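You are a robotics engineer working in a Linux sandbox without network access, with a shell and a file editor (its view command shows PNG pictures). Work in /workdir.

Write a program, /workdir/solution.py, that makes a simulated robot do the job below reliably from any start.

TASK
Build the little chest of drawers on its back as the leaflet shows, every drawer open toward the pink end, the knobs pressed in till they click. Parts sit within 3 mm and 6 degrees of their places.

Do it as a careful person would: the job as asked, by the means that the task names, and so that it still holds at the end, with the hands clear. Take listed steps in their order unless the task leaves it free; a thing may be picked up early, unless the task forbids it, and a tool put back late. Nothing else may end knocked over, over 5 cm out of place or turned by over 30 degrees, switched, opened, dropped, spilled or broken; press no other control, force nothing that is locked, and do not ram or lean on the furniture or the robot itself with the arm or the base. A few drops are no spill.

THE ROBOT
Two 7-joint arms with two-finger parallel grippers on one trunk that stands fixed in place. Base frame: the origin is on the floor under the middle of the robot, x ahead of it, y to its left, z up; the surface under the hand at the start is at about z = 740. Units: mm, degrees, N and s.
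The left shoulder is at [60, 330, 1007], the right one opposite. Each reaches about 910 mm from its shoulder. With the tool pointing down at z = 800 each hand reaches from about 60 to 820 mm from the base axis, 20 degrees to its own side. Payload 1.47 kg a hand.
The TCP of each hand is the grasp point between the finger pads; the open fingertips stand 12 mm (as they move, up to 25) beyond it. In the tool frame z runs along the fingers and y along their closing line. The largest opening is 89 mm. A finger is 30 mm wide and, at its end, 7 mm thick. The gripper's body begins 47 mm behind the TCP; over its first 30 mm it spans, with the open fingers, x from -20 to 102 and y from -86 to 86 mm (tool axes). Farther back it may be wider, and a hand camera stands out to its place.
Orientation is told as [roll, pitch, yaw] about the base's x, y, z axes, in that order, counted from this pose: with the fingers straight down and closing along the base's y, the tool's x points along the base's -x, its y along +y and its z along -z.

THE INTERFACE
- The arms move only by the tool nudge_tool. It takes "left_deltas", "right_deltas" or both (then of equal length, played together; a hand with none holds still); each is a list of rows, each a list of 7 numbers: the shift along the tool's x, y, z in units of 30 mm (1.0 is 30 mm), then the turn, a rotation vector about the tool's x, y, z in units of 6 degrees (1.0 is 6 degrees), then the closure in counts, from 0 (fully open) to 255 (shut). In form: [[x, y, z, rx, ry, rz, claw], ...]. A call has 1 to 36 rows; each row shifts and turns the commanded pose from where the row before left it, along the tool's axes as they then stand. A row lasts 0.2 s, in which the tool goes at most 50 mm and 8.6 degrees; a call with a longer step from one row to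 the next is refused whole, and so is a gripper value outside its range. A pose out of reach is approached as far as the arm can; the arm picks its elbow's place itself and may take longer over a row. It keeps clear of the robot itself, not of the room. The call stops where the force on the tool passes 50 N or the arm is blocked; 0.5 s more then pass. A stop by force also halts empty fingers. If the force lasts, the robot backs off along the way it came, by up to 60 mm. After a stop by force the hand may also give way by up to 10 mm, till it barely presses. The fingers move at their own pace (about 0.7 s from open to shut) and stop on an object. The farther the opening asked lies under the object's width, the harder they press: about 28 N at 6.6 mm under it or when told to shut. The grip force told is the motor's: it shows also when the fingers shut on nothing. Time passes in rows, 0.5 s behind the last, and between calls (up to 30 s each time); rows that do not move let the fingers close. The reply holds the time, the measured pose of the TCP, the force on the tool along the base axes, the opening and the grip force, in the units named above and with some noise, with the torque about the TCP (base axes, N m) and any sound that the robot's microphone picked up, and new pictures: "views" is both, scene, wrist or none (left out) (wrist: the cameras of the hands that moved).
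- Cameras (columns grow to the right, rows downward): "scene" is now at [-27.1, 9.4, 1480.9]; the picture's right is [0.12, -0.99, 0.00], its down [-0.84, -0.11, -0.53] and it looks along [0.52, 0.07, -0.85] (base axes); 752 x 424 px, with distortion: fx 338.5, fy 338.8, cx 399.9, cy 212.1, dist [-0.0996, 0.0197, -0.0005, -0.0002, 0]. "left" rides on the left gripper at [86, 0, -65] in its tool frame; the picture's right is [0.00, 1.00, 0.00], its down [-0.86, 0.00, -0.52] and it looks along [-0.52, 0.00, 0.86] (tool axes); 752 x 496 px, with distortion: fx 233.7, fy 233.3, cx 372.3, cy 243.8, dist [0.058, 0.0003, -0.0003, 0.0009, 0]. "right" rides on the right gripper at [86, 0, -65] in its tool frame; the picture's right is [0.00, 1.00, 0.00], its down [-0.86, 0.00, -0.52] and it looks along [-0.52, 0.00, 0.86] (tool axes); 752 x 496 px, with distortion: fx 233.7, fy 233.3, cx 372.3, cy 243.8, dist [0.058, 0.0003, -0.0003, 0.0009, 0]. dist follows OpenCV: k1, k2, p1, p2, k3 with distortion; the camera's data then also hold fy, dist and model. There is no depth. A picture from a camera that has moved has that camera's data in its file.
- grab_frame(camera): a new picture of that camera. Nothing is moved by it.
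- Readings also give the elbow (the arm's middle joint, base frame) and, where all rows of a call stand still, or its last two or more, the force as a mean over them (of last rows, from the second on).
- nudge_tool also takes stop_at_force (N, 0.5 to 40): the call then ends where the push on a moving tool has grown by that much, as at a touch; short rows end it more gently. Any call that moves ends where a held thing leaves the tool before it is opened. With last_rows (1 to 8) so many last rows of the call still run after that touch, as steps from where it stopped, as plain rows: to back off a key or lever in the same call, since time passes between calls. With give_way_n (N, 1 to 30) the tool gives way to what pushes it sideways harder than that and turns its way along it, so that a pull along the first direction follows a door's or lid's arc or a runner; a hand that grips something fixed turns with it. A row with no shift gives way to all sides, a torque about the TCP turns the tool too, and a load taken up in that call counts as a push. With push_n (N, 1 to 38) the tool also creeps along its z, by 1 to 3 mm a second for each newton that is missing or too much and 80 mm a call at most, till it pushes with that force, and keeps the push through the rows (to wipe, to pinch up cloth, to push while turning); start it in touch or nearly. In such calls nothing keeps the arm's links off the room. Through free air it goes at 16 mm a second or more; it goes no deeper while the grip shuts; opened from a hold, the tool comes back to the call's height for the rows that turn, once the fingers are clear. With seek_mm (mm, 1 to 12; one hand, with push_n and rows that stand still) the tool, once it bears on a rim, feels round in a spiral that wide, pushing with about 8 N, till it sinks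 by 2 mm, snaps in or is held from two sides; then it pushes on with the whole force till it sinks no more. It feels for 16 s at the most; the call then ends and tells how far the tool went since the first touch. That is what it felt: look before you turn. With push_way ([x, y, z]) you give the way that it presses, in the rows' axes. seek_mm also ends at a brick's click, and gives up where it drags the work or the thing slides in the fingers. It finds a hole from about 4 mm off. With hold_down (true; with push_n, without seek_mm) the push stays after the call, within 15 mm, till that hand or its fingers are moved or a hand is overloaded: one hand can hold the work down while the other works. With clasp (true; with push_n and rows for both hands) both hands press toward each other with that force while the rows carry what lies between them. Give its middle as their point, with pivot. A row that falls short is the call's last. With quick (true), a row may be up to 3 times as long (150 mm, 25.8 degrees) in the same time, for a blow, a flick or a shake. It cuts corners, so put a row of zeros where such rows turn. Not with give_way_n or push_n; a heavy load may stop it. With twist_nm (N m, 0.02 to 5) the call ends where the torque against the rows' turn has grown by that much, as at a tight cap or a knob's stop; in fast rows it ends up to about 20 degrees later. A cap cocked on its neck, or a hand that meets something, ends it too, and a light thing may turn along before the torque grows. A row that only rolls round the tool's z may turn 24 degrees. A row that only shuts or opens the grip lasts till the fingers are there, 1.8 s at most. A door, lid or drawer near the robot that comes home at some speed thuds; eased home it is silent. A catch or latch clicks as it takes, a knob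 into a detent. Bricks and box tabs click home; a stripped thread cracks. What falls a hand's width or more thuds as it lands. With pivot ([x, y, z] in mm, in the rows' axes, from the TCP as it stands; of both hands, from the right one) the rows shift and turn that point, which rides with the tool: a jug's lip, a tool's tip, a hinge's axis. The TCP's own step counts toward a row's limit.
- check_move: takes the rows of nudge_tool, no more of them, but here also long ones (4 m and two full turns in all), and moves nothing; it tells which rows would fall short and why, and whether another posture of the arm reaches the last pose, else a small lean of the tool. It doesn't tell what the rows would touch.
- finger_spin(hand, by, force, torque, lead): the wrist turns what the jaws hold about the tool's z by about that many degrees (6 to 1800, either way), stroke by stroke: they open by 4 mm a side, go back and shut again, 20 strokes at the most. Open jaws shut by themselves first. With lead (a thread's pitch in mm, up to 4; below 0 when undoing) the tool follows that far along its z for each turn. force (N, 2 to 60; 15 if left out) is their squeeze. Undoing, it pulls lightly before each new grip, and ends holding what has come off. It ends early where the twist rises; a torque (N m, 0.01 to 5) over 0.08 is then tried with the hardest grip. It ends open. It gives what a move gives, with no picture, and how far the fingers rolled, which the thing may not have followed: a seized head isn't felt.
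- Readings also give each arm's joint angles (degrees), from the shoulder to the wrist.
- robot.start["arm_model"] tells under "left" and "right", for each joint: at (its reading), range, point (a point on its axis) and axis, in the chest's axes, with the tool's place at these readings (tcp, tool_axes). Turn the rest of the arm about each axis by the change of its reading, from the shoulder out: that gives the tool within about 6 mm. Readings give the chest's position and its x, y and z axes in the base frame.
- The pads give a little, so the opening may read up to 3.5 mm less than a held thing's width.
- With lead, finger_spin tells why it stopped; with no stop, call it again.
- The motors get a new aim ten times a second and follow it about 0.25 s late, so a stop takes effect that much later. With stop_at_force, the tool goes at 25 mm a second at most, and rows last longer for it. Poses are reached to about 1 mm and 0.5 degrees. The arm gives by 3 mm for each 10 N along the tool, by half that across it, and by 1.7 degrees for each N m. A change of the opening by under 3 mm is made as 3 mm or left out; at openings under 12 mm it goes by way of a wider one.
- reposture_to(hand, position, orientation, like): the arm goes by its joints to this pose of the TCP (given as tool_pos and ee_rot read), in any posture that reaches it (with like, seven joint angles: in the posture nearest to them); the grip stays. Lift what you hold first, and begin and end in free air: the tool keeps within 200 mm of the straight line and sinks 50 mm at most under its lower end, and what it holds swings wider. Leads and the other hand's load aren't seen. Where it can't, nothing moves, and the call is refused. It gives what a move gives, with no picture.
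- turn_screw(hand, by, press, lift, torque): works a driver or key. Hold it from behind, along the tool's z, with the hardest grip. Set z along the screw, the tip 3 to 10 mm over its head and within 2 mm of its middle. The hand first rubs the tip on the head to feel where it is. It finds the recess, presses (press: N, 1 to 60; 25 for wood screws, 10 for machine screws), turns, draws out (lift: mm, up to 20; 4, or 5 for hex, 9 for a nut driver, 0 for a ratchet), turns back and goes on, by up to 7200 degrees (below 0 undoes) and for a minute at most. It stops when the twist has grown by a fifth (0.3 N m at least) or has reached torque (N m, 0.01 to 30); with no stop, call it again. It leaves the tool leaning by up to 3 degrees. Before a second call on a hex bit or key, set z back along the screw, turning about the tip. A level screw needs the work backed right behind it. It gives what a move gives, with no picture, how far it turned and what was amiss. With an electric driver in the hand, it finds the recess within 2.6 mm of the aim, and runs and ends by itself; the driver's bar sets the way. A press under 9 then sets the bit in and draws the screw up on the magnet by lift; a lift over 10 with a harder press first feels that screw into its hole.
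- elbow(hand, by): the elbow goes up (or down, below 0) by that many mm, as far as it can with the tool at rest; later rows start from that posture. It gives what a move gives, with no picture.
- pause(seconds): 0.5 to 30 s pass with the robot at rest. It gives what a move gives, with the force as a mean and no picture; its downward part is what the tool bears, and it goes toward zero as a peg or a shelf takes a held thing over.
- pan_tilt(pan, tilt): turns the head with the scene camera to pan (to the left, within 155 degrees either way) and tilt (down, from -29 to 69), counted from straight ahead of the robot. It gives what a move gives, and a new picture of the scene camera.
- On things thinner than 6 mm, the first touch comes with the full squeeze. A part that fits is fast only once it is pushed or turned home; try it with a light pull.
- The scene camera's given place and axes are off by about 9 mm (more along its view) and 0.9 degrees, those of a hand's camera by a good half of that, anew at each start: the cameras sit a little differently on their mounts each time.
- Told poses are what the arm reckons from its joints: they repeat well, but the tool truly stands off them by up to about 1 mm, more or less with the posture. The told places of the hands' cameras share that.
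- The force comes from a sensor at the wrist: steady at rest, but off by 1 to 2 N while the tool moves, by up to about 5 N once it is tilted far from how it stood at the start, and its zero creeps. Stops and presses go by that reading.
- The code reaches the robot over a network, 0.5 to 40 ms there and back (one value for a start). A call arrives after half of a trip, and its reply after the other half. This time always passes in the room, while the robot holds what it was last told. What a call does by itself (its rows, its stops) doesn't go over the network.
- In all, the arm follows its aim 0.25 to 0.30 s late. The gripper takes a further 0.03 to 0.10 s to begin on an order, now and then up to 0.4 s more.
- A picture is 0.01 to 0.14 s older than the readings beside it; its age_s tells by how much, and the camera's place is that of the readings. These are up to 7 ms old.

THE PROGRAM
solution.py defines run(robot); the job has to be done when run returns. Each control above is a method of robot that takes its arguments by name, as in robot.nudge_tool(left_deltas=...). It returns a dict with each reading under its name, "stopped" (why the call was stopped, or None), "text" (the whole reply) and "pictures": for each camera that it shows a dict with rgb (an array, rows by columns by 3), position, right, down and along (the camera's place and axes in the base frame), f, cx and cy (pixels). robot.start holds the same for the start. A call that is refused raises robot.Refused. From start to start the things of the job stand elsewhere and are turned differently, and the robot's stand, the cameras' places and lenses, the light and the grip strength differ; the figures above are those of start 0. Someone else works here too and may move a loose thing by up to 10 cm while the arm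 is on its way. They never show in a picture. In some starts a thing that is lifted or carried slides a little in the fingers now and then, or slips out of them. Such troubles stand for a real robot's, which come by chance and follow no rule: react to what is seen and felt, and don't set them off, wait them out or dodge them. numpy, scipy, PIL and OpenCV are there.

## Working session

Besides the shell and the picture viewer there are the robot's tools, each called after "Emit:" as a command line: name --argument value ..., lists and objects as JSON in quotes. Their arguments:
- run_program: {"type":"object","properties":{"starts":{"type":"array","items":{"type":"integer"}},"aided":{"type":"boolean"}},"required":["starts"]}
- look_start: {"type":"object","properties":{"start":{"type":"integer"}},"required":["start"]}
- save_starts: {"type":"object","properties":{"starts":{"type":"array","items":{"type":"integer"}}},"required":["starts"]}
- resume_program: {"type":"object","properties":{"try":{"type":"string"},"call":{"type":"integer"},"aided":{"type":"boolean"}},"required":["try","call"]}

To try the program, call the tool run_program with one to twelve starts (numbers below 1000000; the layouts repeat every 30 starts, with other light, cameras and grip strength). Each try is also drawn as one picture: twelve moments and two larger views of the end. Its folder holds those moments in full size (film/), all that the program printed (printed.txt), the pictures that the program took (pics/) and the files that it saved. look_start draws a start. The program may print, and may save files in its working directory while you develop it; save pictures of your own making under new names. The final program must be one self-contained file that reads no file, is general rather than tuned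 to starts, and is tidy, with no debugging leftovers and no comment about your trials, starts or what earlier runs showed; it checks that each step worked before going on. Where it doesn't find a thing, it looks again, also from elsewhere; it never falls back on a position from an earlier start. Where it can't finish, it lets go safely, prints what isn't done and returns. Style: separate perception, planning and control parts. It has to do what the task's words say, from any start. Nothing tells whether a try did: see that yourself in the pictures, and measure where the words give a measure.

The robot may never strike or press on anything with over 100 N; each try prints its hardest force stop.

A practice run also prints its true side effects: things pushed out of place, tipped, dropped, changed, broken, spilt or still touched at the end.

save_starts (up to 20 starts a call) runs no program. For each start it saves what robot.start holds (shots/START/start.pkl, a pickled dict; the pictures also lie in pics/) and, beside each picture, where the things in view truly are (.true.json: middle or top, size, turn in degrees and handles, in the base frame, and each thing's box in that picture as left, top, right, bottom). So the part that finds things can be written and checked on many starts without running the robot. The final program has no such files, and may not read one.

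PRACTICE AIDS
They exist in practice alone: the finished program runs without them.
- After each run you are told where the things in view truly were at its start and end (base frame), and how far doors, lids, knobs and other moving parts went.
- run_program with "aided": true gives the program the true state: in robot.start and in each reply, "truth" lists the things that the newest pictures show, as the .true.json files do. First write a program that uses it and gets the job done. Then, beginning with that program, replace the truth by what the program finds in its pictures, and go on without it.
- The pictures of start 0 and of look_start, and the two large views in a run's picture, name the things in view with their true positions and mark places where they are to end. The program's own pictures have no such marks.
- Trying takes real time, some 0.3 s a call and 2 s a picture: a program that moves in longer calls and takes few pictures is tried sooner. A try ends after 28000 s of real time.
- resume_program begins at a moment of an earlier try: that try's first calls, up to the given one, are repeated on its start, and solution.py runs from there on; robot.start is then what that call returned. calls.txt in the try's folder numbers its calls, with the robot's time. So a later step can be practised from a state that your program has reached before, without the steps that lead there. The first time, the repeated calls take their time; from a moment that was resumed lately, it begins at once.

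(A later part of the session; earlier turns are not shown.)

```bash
        axes = np.array([toward, -UP, np.cross(toward, -UP)]).T @ np.array([across, down, np.cross(across, down)])
        best = math.inf, None
        for depth, pitch, yaw, height in itertools.product((190, 120), (0, -35, -70, 30), (0, 30, -30), (150, 220)):
            frame = flat_pose(self.world.extent[0] + depth, 0, TABLE + height, yaw) @ turn(y=pitch) @ pose(axes=axes)
            frame, cost = frame @ pose(-thing.shape.middle), 0
            for hand, grip in ((giver, first), (taker, second)):
                tool = frame @ grip.tool
                if cost < best[0]:
                    cost += self._stance_cost(hand, backed(tool, HOVER), tool, grip.opening)
                    cost += math.inf if self.motion.room_for_hand([tool], grip.opening, [thing]) < 25 else 0
            if cost < best[0] and self.motion.room_for(thing.shape, frame, [thing]) > 25:
                best = cost, frame
            if best[0] < 2:
                break
        return best

    def _handover(self, thing, builder, takes):
        """The best move that passes the thing to the other hand, to be built in or passed back; None if there is none."""
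        def passes(giver, first, grips):
            return [(builder(self.motion.other(giver), second)[0] + second.cost, second)
                    for second in grips if go_together(first, second)]

        options, fitting = [], [grip for grip in FITTING[thing.kind] if grip.cost < 1]
        for (hand, grip), cost in sorted(takes.items(), key=lambda take: take[1])[:6] if thing.kind != "knob" else ():
            for more, second in passes(hand, grip, GRIPS[thing.kind]):
                back = min((rest for rest, _ in passes(self.motion.other(hand), second, fitting)), default=math.inf)
                options.append((cost + 7 + min(more, back + second.cost + 7), hand, grip, second))
        best = None
        for cost, hand, grip, second in sorted(options, key=lambda option: option[0])[:12]:
            if cost + 2 < (best.cost if best else math.inf):
                more, spot = self._meeting(thing, hand, grip, second)
                if cost + more < (best.cost if best else math.inf):
                    best = Move(cost + more, thing, hand, grip, spot=spot, second=second)
        return best

    @staticmethod
    def _cheapest(moves):
        return min((move for move in moves if move and move.cost < math.inf), key=lambda move: move.cost, default=None)

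    def next_move(self, things):
        """The best move for one of these parts: straight into the chest if one can go there. None if there is none."""
        self._stances = {key: cost for key, cost in self._stances.items() if cost < math.inf}
        builders, moves = {}, []
        for thing in things:
            builder = builders[str(thing)] = builders.get(str(thing)) or self._builder(thing)
            for (hand, grip), cost in self._takes(thing, thing.pose, FITTING[thing.kind], daring=True).items():
                more, place = builder(hand, grip)
                moves.append(Move(cost + more, thing, hand, grip, place=place))
        for thing in things:
            best = self._cheapest(moves)
            if best is None or best.cost > (9 if best.place is not None else 20):
                takes = self._takes(thing, thing.pose, GRIPS[thing.kind], daring=True)
                moves += [way(thing, builders[str(thing)], takes) for way in (self._relay, self._handover)]
        return self._cheapest(moves)

    def onward(self, thing, hand, grip):
        """The best move for a part that is in the hand; None if there is none."""
        builder = self._builder(thing)
        cost, place = builder(hand, grip)
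        if cost < math.inf:
            return Move(cost, thing, hand, grip, place=place)
        return self._cheapest(way(thing, builder, {(hand, grip): 0}) for way in (self._relay, self._handover))

    def putting_away(self, thing, hand, grip):
        """A move that leaves a held part on clear table, about as it is held; None if there is none."""
        upright = pose(axes=tool_down(0, 0, 0, 0)[:3, :3] @ grip.tool[:3, :3].T)
        for point, yaw in itertools.product(self._spots(thing), range(0, 360, 45)):
            spot = flat_pose(*point, yaw) @ upright @ pose(-thing.shape.middle)
            lowest = min(apply(spot, thing.shape.skin)[:, 2].min(),
                         apply(spot @ grip.tool, hand_shape(round(grip.opening)).skin)[:, 2].min())
            if self._takes(thing, raised(spot, TABLE - lowest), [grip], [hand]):
                return Move(0, thing, hand, grip, spot=raised(spot, TABLE - lowest))
        return None
'''
s=s.replace('''        grip, ways = GRIPS["knob"][0], {hole''','''        grip, ways = FITTING["knob"][0], {hole''')
open('src/60_move_planning.py','w').write(s)
E
cat > src/80_job.py <<'E'

# ======================================================================================
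# Control: getting about and looking
# ======================================================================================


class Scout:
    """Takes the hands from place to place and gathers the pictures that keep the world up to date."""

    def __init__(self, rig, world, motion):
        self.rig, self.world, self.motion, self.tracker = rig, world, motion, Tracker(world)

    def _drive(self, hand, joints, tool=None):
        for attempt in range(3):
            route = self.motion.route(hand, joints, attempt)
            if route is None:
                break
            try:
                for stop in route:
                    stopped = hand.reposture(stop, tool if stop is route[-1] else None)
                    if stopped:
                        raise Failed(f"the {hand.side} arm was stopped on its way: {stopped}")
                return
            except Refused:
                continue
        raise Failed(f"the {hand.side} arm has no free way")

    def park(self, hand):
        if np.abs(hand.joints - self.motion.parking[hand])[3:].max() > 10 or gap(
                hand.tool, hand.arm.body(self.motion.parking[hand])[0][0])[0] > 20:
            self._drive(hand, self.motion.parking[hand])

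    def travel(self, hand, tool, then=(), alone=True):
        """Brings the tool to a pose, in a posture that leads straight on to the further poses."""
        joints, _ = self.motion.stance(hand, [tool, *then], hand.opening, hand.cargo)
        if joints is None:
            raise Failed(f"the {hand.side} hand can't get there")
        if alone:
            self.park(self.motion.other(hand))
        self._drive(hand, joints, tool)

    def view(self, hand, point, yaw, height, slant=0.3):
        """A list with a picture of that point; it is empty if the hand can't get there."""
        tool = self.motion.lookout(hand, point, yaw, height, slant)
        if tool is None:
            return []
        self.travel(hand, tool)
        if hand.load is None and hand.opening < WIDEST - 3:
            hand.set_opening(WIDEST)
        return [hand.look()]

    def close_views(self, point, yaws, height, slant=0.3):
        """Pictures by the nearer empty hand; the yaws are counted from looking back toward its shoulder."""
        hand = min(self.rig.hands, key=lambda h: (h.load is not None, np.linalg.norm(h.arm.shoulder - point)))
        away = point - hand.arm.shoulder
        ahead = math.degrees(math.atan2(away[1], away[0])) + 180
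        return [picture for yaw in yaws for picture in self.view(hand, point, ahead + yaw, height, slant)]

    def overview(self):
        for hand in self.rig.hands:
            self.park(hand)
        return self.rig.overview(5, 54)

    def _measure_room(self, pictures, margin):
        self.world.extent, fixtures = measure_room(pictures)
        if self.world.extent is None:
            raise Failed("the table was not seen")
        self.world.fixtures = fixtures.grown(margin)

    def survey(self):
        """Finds the room and the parts, and calibrates the cameras on the drawers."""
        world, tracker, (left, right) = self.world, self.tracker, self.rig.hands
        self._measure_room(self.rig.first_pictures(), 25)
        for hand in self.rig.hands:
            waiting = tool_down(290, hand.arm.shoulder[1] * 0.97, TABLE + 350, math.copysign(90, hand.arm.shoulder[1]))
            joints = self.motion.stance(hand, [waiting])[0]
            self.motion.parking[hand] = hand.joints if joints is None else joints
        scene = self.overview()
        frame_parts, drawers = world.find("back") + world.find("sleeve"), world.find("drawer")
        coloured = [t for t in drawers if t.colour != "white"]
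        for thing in frame_parts + coloured:
            tracker.glimpse(thing, [scene])

        def middle(things):
            table = np.array([np.mean(world.extent[:2]), 0, TABLE])
            return np.mean([t.middle for t in things if not t.lost] or [table], 0)

        back, sleeve, group = middle(frame_parts[:1]), middle(frame_parts[1:]), middle(coloured)
        rack = (rack_spots([scene], world, world.solids().grown(5)) or [sleeve])[0]
        rounds = {left: [((sleeve + rack) / 2, 100, 230), (group + (0, 40, 0), 45, 170), (group + (0, 40, 0), 180, 210),
                         (group + (0, 40, 0), -90, 160), (back, -90, 220)],
                  right: [(group, -90, 170), (group + (200, 0, 0), -40, 220), (group + (60, 0, 0), 180, 210),
                          (group, 90, 160), ((back + group) / 2 + (150, 0, 0), 130, 220)]}
        pictures = [p for hand, views in rounds.items() for view in views for p in self.view(hand, *view)]
        for thing in coloured:
            tracker.glimpse(thing, pictures)
        calibrate_on_holes(pictures + [scene], [t for t in coloured if not t.lost])
        self._measure_room(pictures, 0)
        for thing in coloured + frame_parts + [t for t in drawers if t not in coloured]:
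            if thing.lost or not tracker.follow(thing, pictures):
                thing.lost = True
                tracker.seek(thing, pictures, [UPRIGHT])
        calibrate_on_holes(pictures + [scene], [t for t in drawers if not t.lost])
        tracker.seek_in_rack(world.loose(*DIVIDERS), pictures)
        for thing in world.find("knob"):
            tracker.seek(thing, pictures, RESTS["knob"][:1])
        world.clutter = Clutter(pictures, world)

    def survey_knobs(self):
        """Looks closely at the knobs and at what lies round them."""
        knobs, pictures = [t for t in self.world.loose("knob") if not t.lost], []
        for yaw in (60, -60):
            looked = []
            for knob in sorted(knobs, key=lambda t: t.middle[1] * yaw):
                if all(np.linalg.norm(knob.middle - point) > 90 for point in looked):
                    looked.append(np.mean([t.middle for t in knobs if np.linalg.norm(t.middle - knob.middle) < 120], 0))
                    pictures += self.close_views(looked[-1], [yaw], 100)
        for knob in knobs:
            knob.lost = not self.tracker.follow(knob, pictures)
        self.world.clutter.add(pictures, self.world)

    def _stations(self, thing):
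        """Where to look for a lost thing: where it was last, where the head sees its like, and all over the table."""
        if thing.pose[2, 3] > 0:
            yield thing.middle
        for _, frame in self.tracker.candidates(thing, [self.overview()], tries=2)[:2]:
            yield apply(frame, thing.shape.middle)
        x0, _, y0, y1 = self.world.extent
        for y, x in itertools.product(np.linspace(y1 - 130, max(y0, -500) + 100, 4), (x0 + 130, x0 + 380)):
            yield np.array([x, y, TABLE])

    def _found_in(self, thing, pictures, near, reach):
        if thing.place is not None:
            return self.tracker.seek(thing, pictures)
        if thing.kind in DIVIDERS and self.tracker.seek_in_rack([thing], pictures) and thing.pose[2, 2] > 0.99:
            near = thing.middle
        return self.tracker.seek_anyhow(thing, pictures, near, reach)

    def look_for(self, thing):
        """Finds a lost thing, and makes sure of it from closer by."""
        for point in self._stations(thing):
            pictures = self.close_views(point, (60, -60, 170), 220, 0.6)
            if len(pictures) > 1 and self._found_in(thing, pictures, point, 190):
                closer = self.close_views(thing.middle, (-100, 80), thing.skin[:, 2].max() - TABLE + 110, 0.5)
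                if self._found_in(thing, closer + pictures[:2], thing.middle, 30):
                    for other in self.world.loose(*ENTRY) + [self.world.base]:
                        if other is not thing and not other.lost and np.linalg.norm(other.middle - thing.middle) < 170:
                            self.tracker.follow(other, closer + pictures)
                    return
            thing.lost = True
        thing.troubles += 2
        raise Failed(f"the {thing} was not found")
E
cat > src/85_fitter.py <<'E'

# ======================================================================================
# Control: taking parts and building them in
# ======================================================================================


def spiral(count, pitch):
    """Offsets on the table's plane that start at zero and spread out evenly."""
    return [turn(z=137.5 * k)[:3, 0] * pitch * math.sqrt(max(k - 1, 0)) for k in range(count)]


class Fitter:
    """Carries out a move, and checks each step of it."""

    def __init__(self, scout):
        self.scout, self.rig, self.world, self.tracker = scout, scout.rig, scout.world, scout.tracker

    def _find_again(self, thing, picture):
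        """Refines the pose of the thing about to be taken; a move planned for another pose is given up."""
        before = thing.pose
        if not self.tracker.follow(thing, [picture]):
            thing.lost = True
            raise Failed(f"the {thing} is not where it was")
        distance, angle = gap(before, thing.pose)
        if distance > 8 or angle > 20:
            raise Failed(f"the {thing} lies otherwise than thought")

    @staticmethod
    def _shut_on(hand, thing, grip):
        hand.set_opening(0)
        if abs(hand.opening - grip.width + 1) > 3.5 or hand.opening < 0.8:
            raise Failed(f"the fingers shut to {hand.opening:.1f} mm on the {thing}")
        hand.hold(thing, centred(inverse(hand.tool) @ thing.pose, inverse(grip.tool)))

    def take(self, move):
        thing, hand, grip = move.thing, move.hand, move.grip
        self.scout.travel(hand, backed(thing.pose @ grip.tool, HOVER), [thing.pose @ grip.tool])
        hand.set_opening(grip.opening)
        self._find_again(thing, hand.look())
        clear = min(fingertip(grip.width) + 8 - apply(inverse(grip.tool), thing.shape.skin)[:, 2].min(), HOVER - 5)
        hand.go(backed(thing.pose @ grip.tool, clear), step=12)
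        picture = hand.look()
        if thing.kind != "knob" or sample(picture.open_pixels(Boxes()), picture.project(thing.skin)).mean() > 0.8:
            self._find_again(thing, picture)
        tool = thing.pose @ grip.tool
        hand.go(backed(tool, clear - 3))
        try:
            if hand.move(tool, step=3, stop_at_force=4) and (inverse(tool) @ hand.tool)[2, 3] < -2:
                raise Failed(f"the fingers met something on their way round the {thing}")
            self._shut_on(hand, thing, grip)
        except Failed:
            thing.missed.append(grip)
            thing.lost = True
            hand.set_opening(grip.opening)
            hand.move(backed(hand.aim, clear), step=8)
            raise
        hand.go(raised(hand.aim, 25), step=5)
        hand.go(raised(hand.aim, 90))
        self._check_hold(move)

    @staticmethod
    def _holds(move):
        return move.hand.opening > max(move.grip.width - 5, 0.8)

    def _check_hold(self, move):
        if not self._holds(move):
            move.hand.load, move.thing.lost = None, True
            raise Failed(f"the {move.thing} slipped out")

    def _measure_hold(self, move):
        """Sees how the part sits between the pads. Gives the picture."""
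        picture = move.hand.look()
        self._check_hold(move)
        move.hand.hold(move.thing, inverse(picture.tool) @ self.tracker.held_pose(move.thing, picture, move.hand.opening))
        return picture

    @staticmethod
    def _let_go(hand, grip):
        hand.set_opening(grip.width + 9)
        hand.load = None

    def set_down(self, move):
        thing, hand = move.thing, move.hand
        tool = move.spot @ move.grip.tool
        self.scout.travel(hand, raised(tool, HOVER), [tool])
        self._measure_hold(move)
        tool = move.spot @ inverse(hand.grip)
        hand.go(raised(tool, HOVER - 5))
        hand.move(raised(tool, 6), step=5, stop_at_force=5)
        hand.move(raised(tool, -2), step=1.5, stop_at_force=3)
        self._check_hold(move)
        self._let_go(hand, move.grip)
        thing.pose = move.spot
        hand.go(backed(hand.aim, 25), step=8)
        hand.go(raised(hand.aim, HOVER))
        thing.lost = thing.skin[:, 2].min() > TABLE + 1 or not self.tracker.follow(thing, [hand.look()])

    def hand_over(self, move):
        """Passes the part to the other hand; the move is then that hand's."""
        thing, giver, taker, second = move.thing, move.hand, self.scout.motion.other(move.hand), move.second
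        self.scout.travel(giver, move.spot @ move.grip.tool, [backed(move.spot @ move.grip.tool, HOVER)])
        self._measure_hold(move)
        tool = thing.pose @ second.tool
        taker.set_opening(second.opening + 4)
        self.scout.travel(taker, backed(tool, HOVER), [tool], alone=False)
        self._measure_hold(move)
        tool = thing.pose @ second.tool
        try:
            taker.go(backed(tool, 30), step=10)
            if taker.move(tool, step=4, stop_at_force=4) and (inverse(tool) @ taker.tool)[2, 3] < -3:
                raise Failed(f"the {taker.side} hand met something on its way round the {thing}")
            self._shut_on(taker, thing, second)
        except Failed:
            taker.set_opening(second.opening + 4)
            taker.move(backed(taker.aim, HOVER), step=10)
            raise
        self._let_go(giver, move.grip)
        move.hand, move.grip = taker, second
        giver.go(backed(giver.aim, HOVER), step=10)
        self._measure_hold(move)

    def _aim_at_seat(self, move):
        """Measures the held part and the chest in one picture. Gives the tool's pose with the part in its seat."""
        picture = self._measure_hold(move)
        if not self.tracker.follow_chest([picture]):
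            self.world.base.lost = True
            raise Failed("the chest is not where it was")
        return self.tracker.opening_for(move.thing, move.place, picture) @ inverse(move.hand.grip)

    def _line_up(self, move, tool, dodge):
        """Brings the part to just over the chest, in line with its seat. Gives the tool's pose with the part seated."""
        hand, entry = move.hand, ENTRY[move.thing.kind]
        hand.go(raised(tool, entry + 5), step=10, rest=1)
        tool = pose(dodge) @ hand.corrected(self._aim_at_seat(move))
        hand.go(raised(tool, entry + 2), rest=1)
        return tool

    def _slide_in(self, move, tool):
        """Lowers the part into its seat; a drawer only so far that it slides home when it is let go.

        Where the part meets a rim, it is lifted and lined up anew, a little to one side."""
        hand, entry, short = move.hand, ENTRY[move.thing.kind], move.grip.short

        def height():
            return hand.tool[2, 3] - tool[2, 3]

        for dodge in spiral(16, 0.55):
            tool = self._line_up(move, tool, dodge)
            hand.move(raised(tool, entry - 4), step=1, stop_at_force=3)
            if height() < entry - 3:
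                break
        else:
            raise Failed(f"the {move.thing} does not go in")
        for k, dodge in enumerate(spiral(10, 0.6)[1:]):
            aim = pose(dodge) @ tool
            if k:
                hand.go(raised(aim, height() + 3))
            if not hand.move(raised(aim, short + 4), step=3, stop_at_force=5):
                hand.move(raised(aim, short or -1.5), step=1.5, stop_at_force=6)
            self._check_hold(move)
            if height() < (0.55 * DEPTH if short else 2):
                return
        raise Failed(f"the {move.thing} is stuck {height():.0f} mm over its seat")

    def _click_in(self, move, tool):
        """Feels the knob's peg into its hole and presses on it. Tells whether it clicked."""
        hand = move.hand
        for reach in (3, 4, 5, 7):
            tool = self._line_up(move, tool, (0, 0, 0))
            self.rig.sounds.clear()
            hand.move(raised(tool, -1), step=1, stop_at_force=3)
            hand.press(15, seek_mm=reach)
            inside = hand.tool[2, 3] - tool[2, 3] < 3.5
            if inside and not self.rig.clicked:
                hand.press(26, rows=8)
            if inside or self.rig.clicked:
                return self.rig.clicked
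            hand.go(raised(hand.aim, 5))
        raise Failed("the knob does not find its hole")

    def press_home(self, thing):
        """Presses on a built-in part with the shut fingertips. One that is then not at its height counts as lost."""
        knob = thing.kind == "knob"
        aside = (0, 0) if knob else FITTING[thing.kind][0].tool[:2, 3]
        top = apply(self.world.seat(thing.place), (*aside, thing.shape.skin[:, 2].max()))
        hand, tool = self.scout.motion.toucher(top)
        self.scout.travel(hand, raised(tool, HOVER), [tool])
        hand.set_opening(0)
        hand.go(raised(tool, 10 if knob else 35), step=10)
        hand.move(raised(tool, -1), step=2, stop_at_force=4)
        self.rig.sounds.clear()
        hand.press(37 if knob else 12, rows=12)
        hand.press(2, rows=6)
        height = hand.tool[2, 3] - tool[2, 3]
        hand.go(raised(hand.aim, HOVER))
        if abs(height) > 2.2 and not (knob and self.rig.clicked):
            thing.place, thing.lost, thing.pose = None, True, raised(thing.pose, max(height, 0))
            raise Failed(f"the {thing} is not home")

    def _check_seated(self, thing, pictures):
        height = self.tracker.height_over_seat(thing, pictures)
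        if height is None and thing.kind in ("drawer", "knob"):
            thing.place, thing.lost = None, True
            raise Failed(f"the {thing} is not in its place")
        if height is None or height > 2:
            self.press_home(thing)

    def build_in(self, move):
        thing, hand = move.thing, move.hand
        tool = self.world.seat(move.place) @ move.grip.tool
        self.scout.travel(hand, raised(tool, ENTRY[thing.kind] + 40), [raised(tool, move.grip.short)])
        tool = self._aim_at_seat(move)
        clicked = self._click_in(move, tool) if thing.kind == "knob" else self._slide_in(move, tool)
        self._check_hold(move)
        self._let_go(hand, move.grip)
        thing.place, thing.pose = move.place, self.world.seat(move.place)
        hand.go(raised(hand.aim, 25), step=8)
        hand.go(raised(hand.aim, 45))
        if not clicked:
            picture = hand.look()
            self.tracker.follow_chest([picture])
            self._check_seated(thing, [picture])
            if thing.kind == "knob":
                self.press_home(thing)

    def adopt(self, thing):
        """Counts a part that was found in a free place of the chest as built in, and presses it home."""
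        place = self.world.place_reached(thing)
        if place is not None:
            thing.place, thing.pose = place, self.world.seat(place)
            self.press_home(thing)

    def inspect(self, *kinds):
        """Looks at the chest from two sides, and presses home the parts of these kinds that stand proud."""
        pictures = self.scout.close_views(self.world.base.middle, (80, -80), 170, 0.45)
        if not self.tracker.follow_chest(pictures):
            self.world.base.lost = True
            raise Failed("the chest is not where it was")
        for thing in self.world.chest:
            if thing.kind in kinds:
                self._check_seated(thing, pictures)

    def carry_out(self, move):
        if move.hand.load is None:
            self.take(move)
        if move.place is not None:
            self.build_in(move)
        elif move.second is not None:
            self.hand_over(move)
        else:
            self.set_down(move)

    def withdraw(self, move):
        """After a failure: sees whether the part is still held, and raises the hands that are low."""
        if move.hand.load is not None:
            move.hand.set_opening(0)
            if not self._holds(move):
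                move.hand.load, move.thing.lost = None, True
        for hand in self.rig.hands:
            height = TABLE + 150 - hand.tool[2, 3]
            if height > 5:
                hand.move(raised(hand.aim, min(height, 20)), step=5)
                hand.move(raised(hand.aim, max(height - 20, 0)), step=15)
E
cat > src/90_job.py <<'E'

# ======================================================================================
# The job
# ======================================================================================

PATIENCE = 8     # so many steps may fail with one part before it is given up


class Job:
    """Builds the parts in, in the leaflet's order."""

    def __init__(self, robot):
        self.rig, self.world = Rig(robot), World()
        motion = MotionPlanner(self.world, self.rig.hands)
        self.planner, self.scout = MovePlanner(self.world, motion), Scout(self.rig, self.world, motion)
        self.fitter, self.move, self.concern = Fitter(self.scout), None, None

    @property
    def _held(self):
        return self.move.hand.load if self.move else None

    def _plan(self, things):
        """The next move. A part that has given trouble may be in the others' way, so it is tried first."""
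        if self._held:
            return self.planner.onward(self._held, self.move.hand, self.move.grip) or \
                self.planner.putting_away(self._held, self.move.hand, self.move.grip)
        known = [t for t in things if not t.lost]
        return self.planner.next_move([t for t in known if 0 < t.troubles < 3]) or self.planner.next_move(known)

    def _step(self, things):
        """One search or one move. `concern` is the thing that a failure counts against."""
        missing = [t for t in things if t.lost and (t.troubles < 3 or all(other.lost for other in things))]
        if self.world.base.lost:
            self.concern = self.world.base
            self.scout.look_for(self.concern)
        elif missing and not self._held:
            self.concern = missing[0]
            self.scout.look_for(self.concern)
            self.fitter.adopt(self.concern)
        else:
            self.concern = self._held or min((t for t in things if not t.lost), key=lambda t: t.troubles)
            move = self._plan(things)
            if move is None:
                self.concern.lost = not self._held
                raise Failed(f"no hand can bring the {self.concern} to its place")
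            self.move, self.concern = move, move.thing
            self.fitter.carry_out(move)

    def _stage(self, kind):
        """Builds in all parts of one kind and inspects the chest. Tells whether that is done."""
        kinds = ["knob"] if kind == "knob" else list(ENTRY)
        while self.world.base.troubles < PATIENCE and (not self._held or self._held.troubles < PATIENCE):
            earliest = next((parts for parts in map(self.world.loose, ENTRY) if parts), [])
            pending = earliest if earliest and list(ENTRY).index(earliest[0].kind) <= list(ENTRY).index(kind) else []
            things = [t for t in pending if t.troubles < PATIENCE]
            if pending and not things:
                return False
            try:
                if things or self.world.base.lost:
                    self._step(things)
                else:
                    self.concern = self.world.base
                    self.fitter.inspect(*kinds)
                    return True
            except Failed:
                self.concern.troubles += 1
                if self.move:
                    self.fitter.withdraw(self.move)
        return False

    def build(self):
        """Tells whether the chest is complete."""
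        self.scout.survey()
        for kind in ENTRY:
            if kind == "knob":
                self.scout.survey_knobs()
            if not self._stage(kind):
                return False
        return True

    def clear_away(self):
        """Sets down what is still held, and takes the hands away."""
        if self._held:
            move = self.planner.putting_away(self._held, self.move.hand, self.move.grip)
            if move:
                self.fitter.set_down(move)
        for hand in self.scout.motion.parking:
            self.scout.park(hand)


def run(robot):
    job, complete = Job(robot), False
    try:
        complete = job.build()
    except Failed as failure:
        print("Stopped:", failure)
    try:
        job.clear_away()
    except Failed as failure:
        print("The hands may not be clear:", failure)
    if complete:
        print("The chest is built.")
    else:
        print("Not built in:", ", ".join(str(t) for t in job.world.loose(*ENTRY)) or "nothing, but the last check failed")
E
python3 - <<'E'
s=open('/workdir/dev/x_log.py').read()
s=s.replace("""f'held {t} m{r[1]:.2f} d{vec(shift(z=-15)@inverse(p.tool)@r[0]@inverse(b)@p.tool@shift(z=15))} {terr(t,r[0])}'""","""f'held {t} d{vec(shift(z=-15)@inverse(p.tool)@r@inverse(b)@p.tool@shift(z=15))} {terr(t,r)}'""")
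s=s.replace("""wrapm(MovePlanner,'next_move',lambda s,r,b,t:'PLAN none' if r is None else f'PLAN {r.thing} {r.thing.middle} {r.hand.side} g{GRIPS[r.thing.kind].index(r.grip)} c{r.cost:.1f} '+(f'place {r.place[:2,3]} {yaw_of(r.place):.0f}' if r.place is not None else f'spot {r.spot[:3,3]}'))""",
"""def _pl(s,r,b,t,*a):
    if r is None: return 'PLAN none' if t else None
    G=GRIPS[r.thing.kind]
    return f'PLAN {r.thing} {r.thing.middle} {r.hand.side} g{G.index(r.grip)} c{r.cost:.1f} '+(f'place {r.place[:2,3]} {yaw_of(r.place):.0f}' if r.place is not None else f'spot {r.spot[:3,3]}')+(f' HANDOVER g{G.index(r.second)}' if r.second else '')
wrapm(MovePlanner,'next_move',_pl);wrapm(MovePlanner,'onward',_pl)
_ff=Tracker._fit_freely
def _ff1(self,*a):
    r=_ff(self,*a);_state.setdefault('free',[]).append(round(float(r[1]),2));return r
Tracker._fit_freely=_ff1
wrapm(Tracker,'seek_anyhow',lambda s,r,b,t,p,n,re:(snap('anyhow'),f'anyhow {t} {r} {t.middle} up{t.pose[2,:3]} {terr(t)} P{[x.index for x in p]} near{n.round()} {_state.pop("free",0)}')[1])
_fu=face_unevenness
def face_unevenness(p,F,side,sc):
    r=_fu(p,F,side,sc)
    if r is not None: _state.setdefault('uneven',set()).add(round(r,3))
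    return r""")
s=s.replace("""d{gap(b,t.pose)[0]:.1f}/{gap(b,t.pose)[1]:.1f} {terr(t)}')[1]""","""d{gap(b,t.pose)[0]:.1f}/{gap(b,t.pose)[1]:.1f} {terr(t)} {_state.pop("uneven","")}')[1]""")
s=s.replace("lambda s,r,b,h,t,*a:f'  at","lambda s,r,b,h,t,*a,**k:f'  at")
s=s.replace("m.astype(np.uint8)) for p,m in","np.packbits(m>0)) for p,m in").replace("w.clutter.views.append((p,m.astype(np.float32)))","w.clutter.views.append((p,(m if m.ndim>1 else np.unpackbits(m).reshape(p.rgb.shape[:2])).astype(np.float32)))")
open('/workdir/dev/x_log.py','w').write(s)
s=open('/workdir/dev/pv.py').read()
s=s.replace("w=World();w.extent","w=World();w.things=[];w.extent");open('/workdir/dev/pv.py','w').write(s)
s=open('/workdir/dev/x_common.py').read()
s=s.replace("w=World();seen=set()","w=World();w.things=[];seen=set()");open('/workdir/dev/x_common.py','w').write(s)
E
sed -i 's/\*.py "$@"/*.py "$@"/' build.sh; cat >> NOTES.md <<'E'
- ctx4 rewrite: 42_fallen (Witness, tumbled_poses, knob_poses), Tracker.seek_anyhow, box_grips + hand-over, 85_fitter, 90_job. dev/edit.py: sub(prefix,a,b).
E
dev/mk.sh 014_start4 66; grep -c . runs/014_start4/dev.txt; grep STATE runs/014_start4/dev.txt runs/014_start5/dev.txt | tail -8
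```

```text
2694 solution.py
51
runs/014_start4/dev.txt:  66  118s cpu  23 p20  STATE 66
runs/014_start5/dev.txt:  28   47s cpu  20 p13  STATE 28
runs/014_start5/dev.txt:  65  117s cpu  25 p21  STATE 65
runs/014_start5/dev.txt:  87  148s cpu  26 p26  STATE 87
runs/014_start5/dev.txt: 110  183s cpu  28 p31  STATE 110
runs/014_start5/dev.txt: 124  202s cpu  29 p33  STATE 124
runs/014_start5/dev.txt: 173  302s cpu  57 p51  STATE 173
runs/014_start5/dev.txt: 212  384s cpu  81 p67  STATE 212
```

```bash
cd /workdir && ls && wc -l src/*.py && ls runs | tail -30
```

```text
build.sh
dev
pics
runs
shots
solution.py
src
start0
v
    16 src/00_head.py
   145 src/10_geometry.py
   235 src/20_models.py
    95 src/25_world.py
   248 src/30_pictures.py
    88 src/35_room.py
   190 src/40_parts.py
   122 src/42_fallen.py
   252 src/45_tracking.py
   158 src/50_motion_planning.py
   297 src/60_move_planning.py
   169 src/70_control.py
   152 src/80_job.py
   263 src/85_fitter.py
   104 src/90_job.py
  2534 total
002_start1
004_start1
005_start1
006_start1
007_start1
008_start12
008_start17
008_start2
008_start22
008_start27
008_start7
009_start2
010_start2
010_start3
010_start4
011_start4
012_start4
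013_start4
013_start5
014_start4
014_start5
015_start6
015_start7
015_start8
016_start7
```

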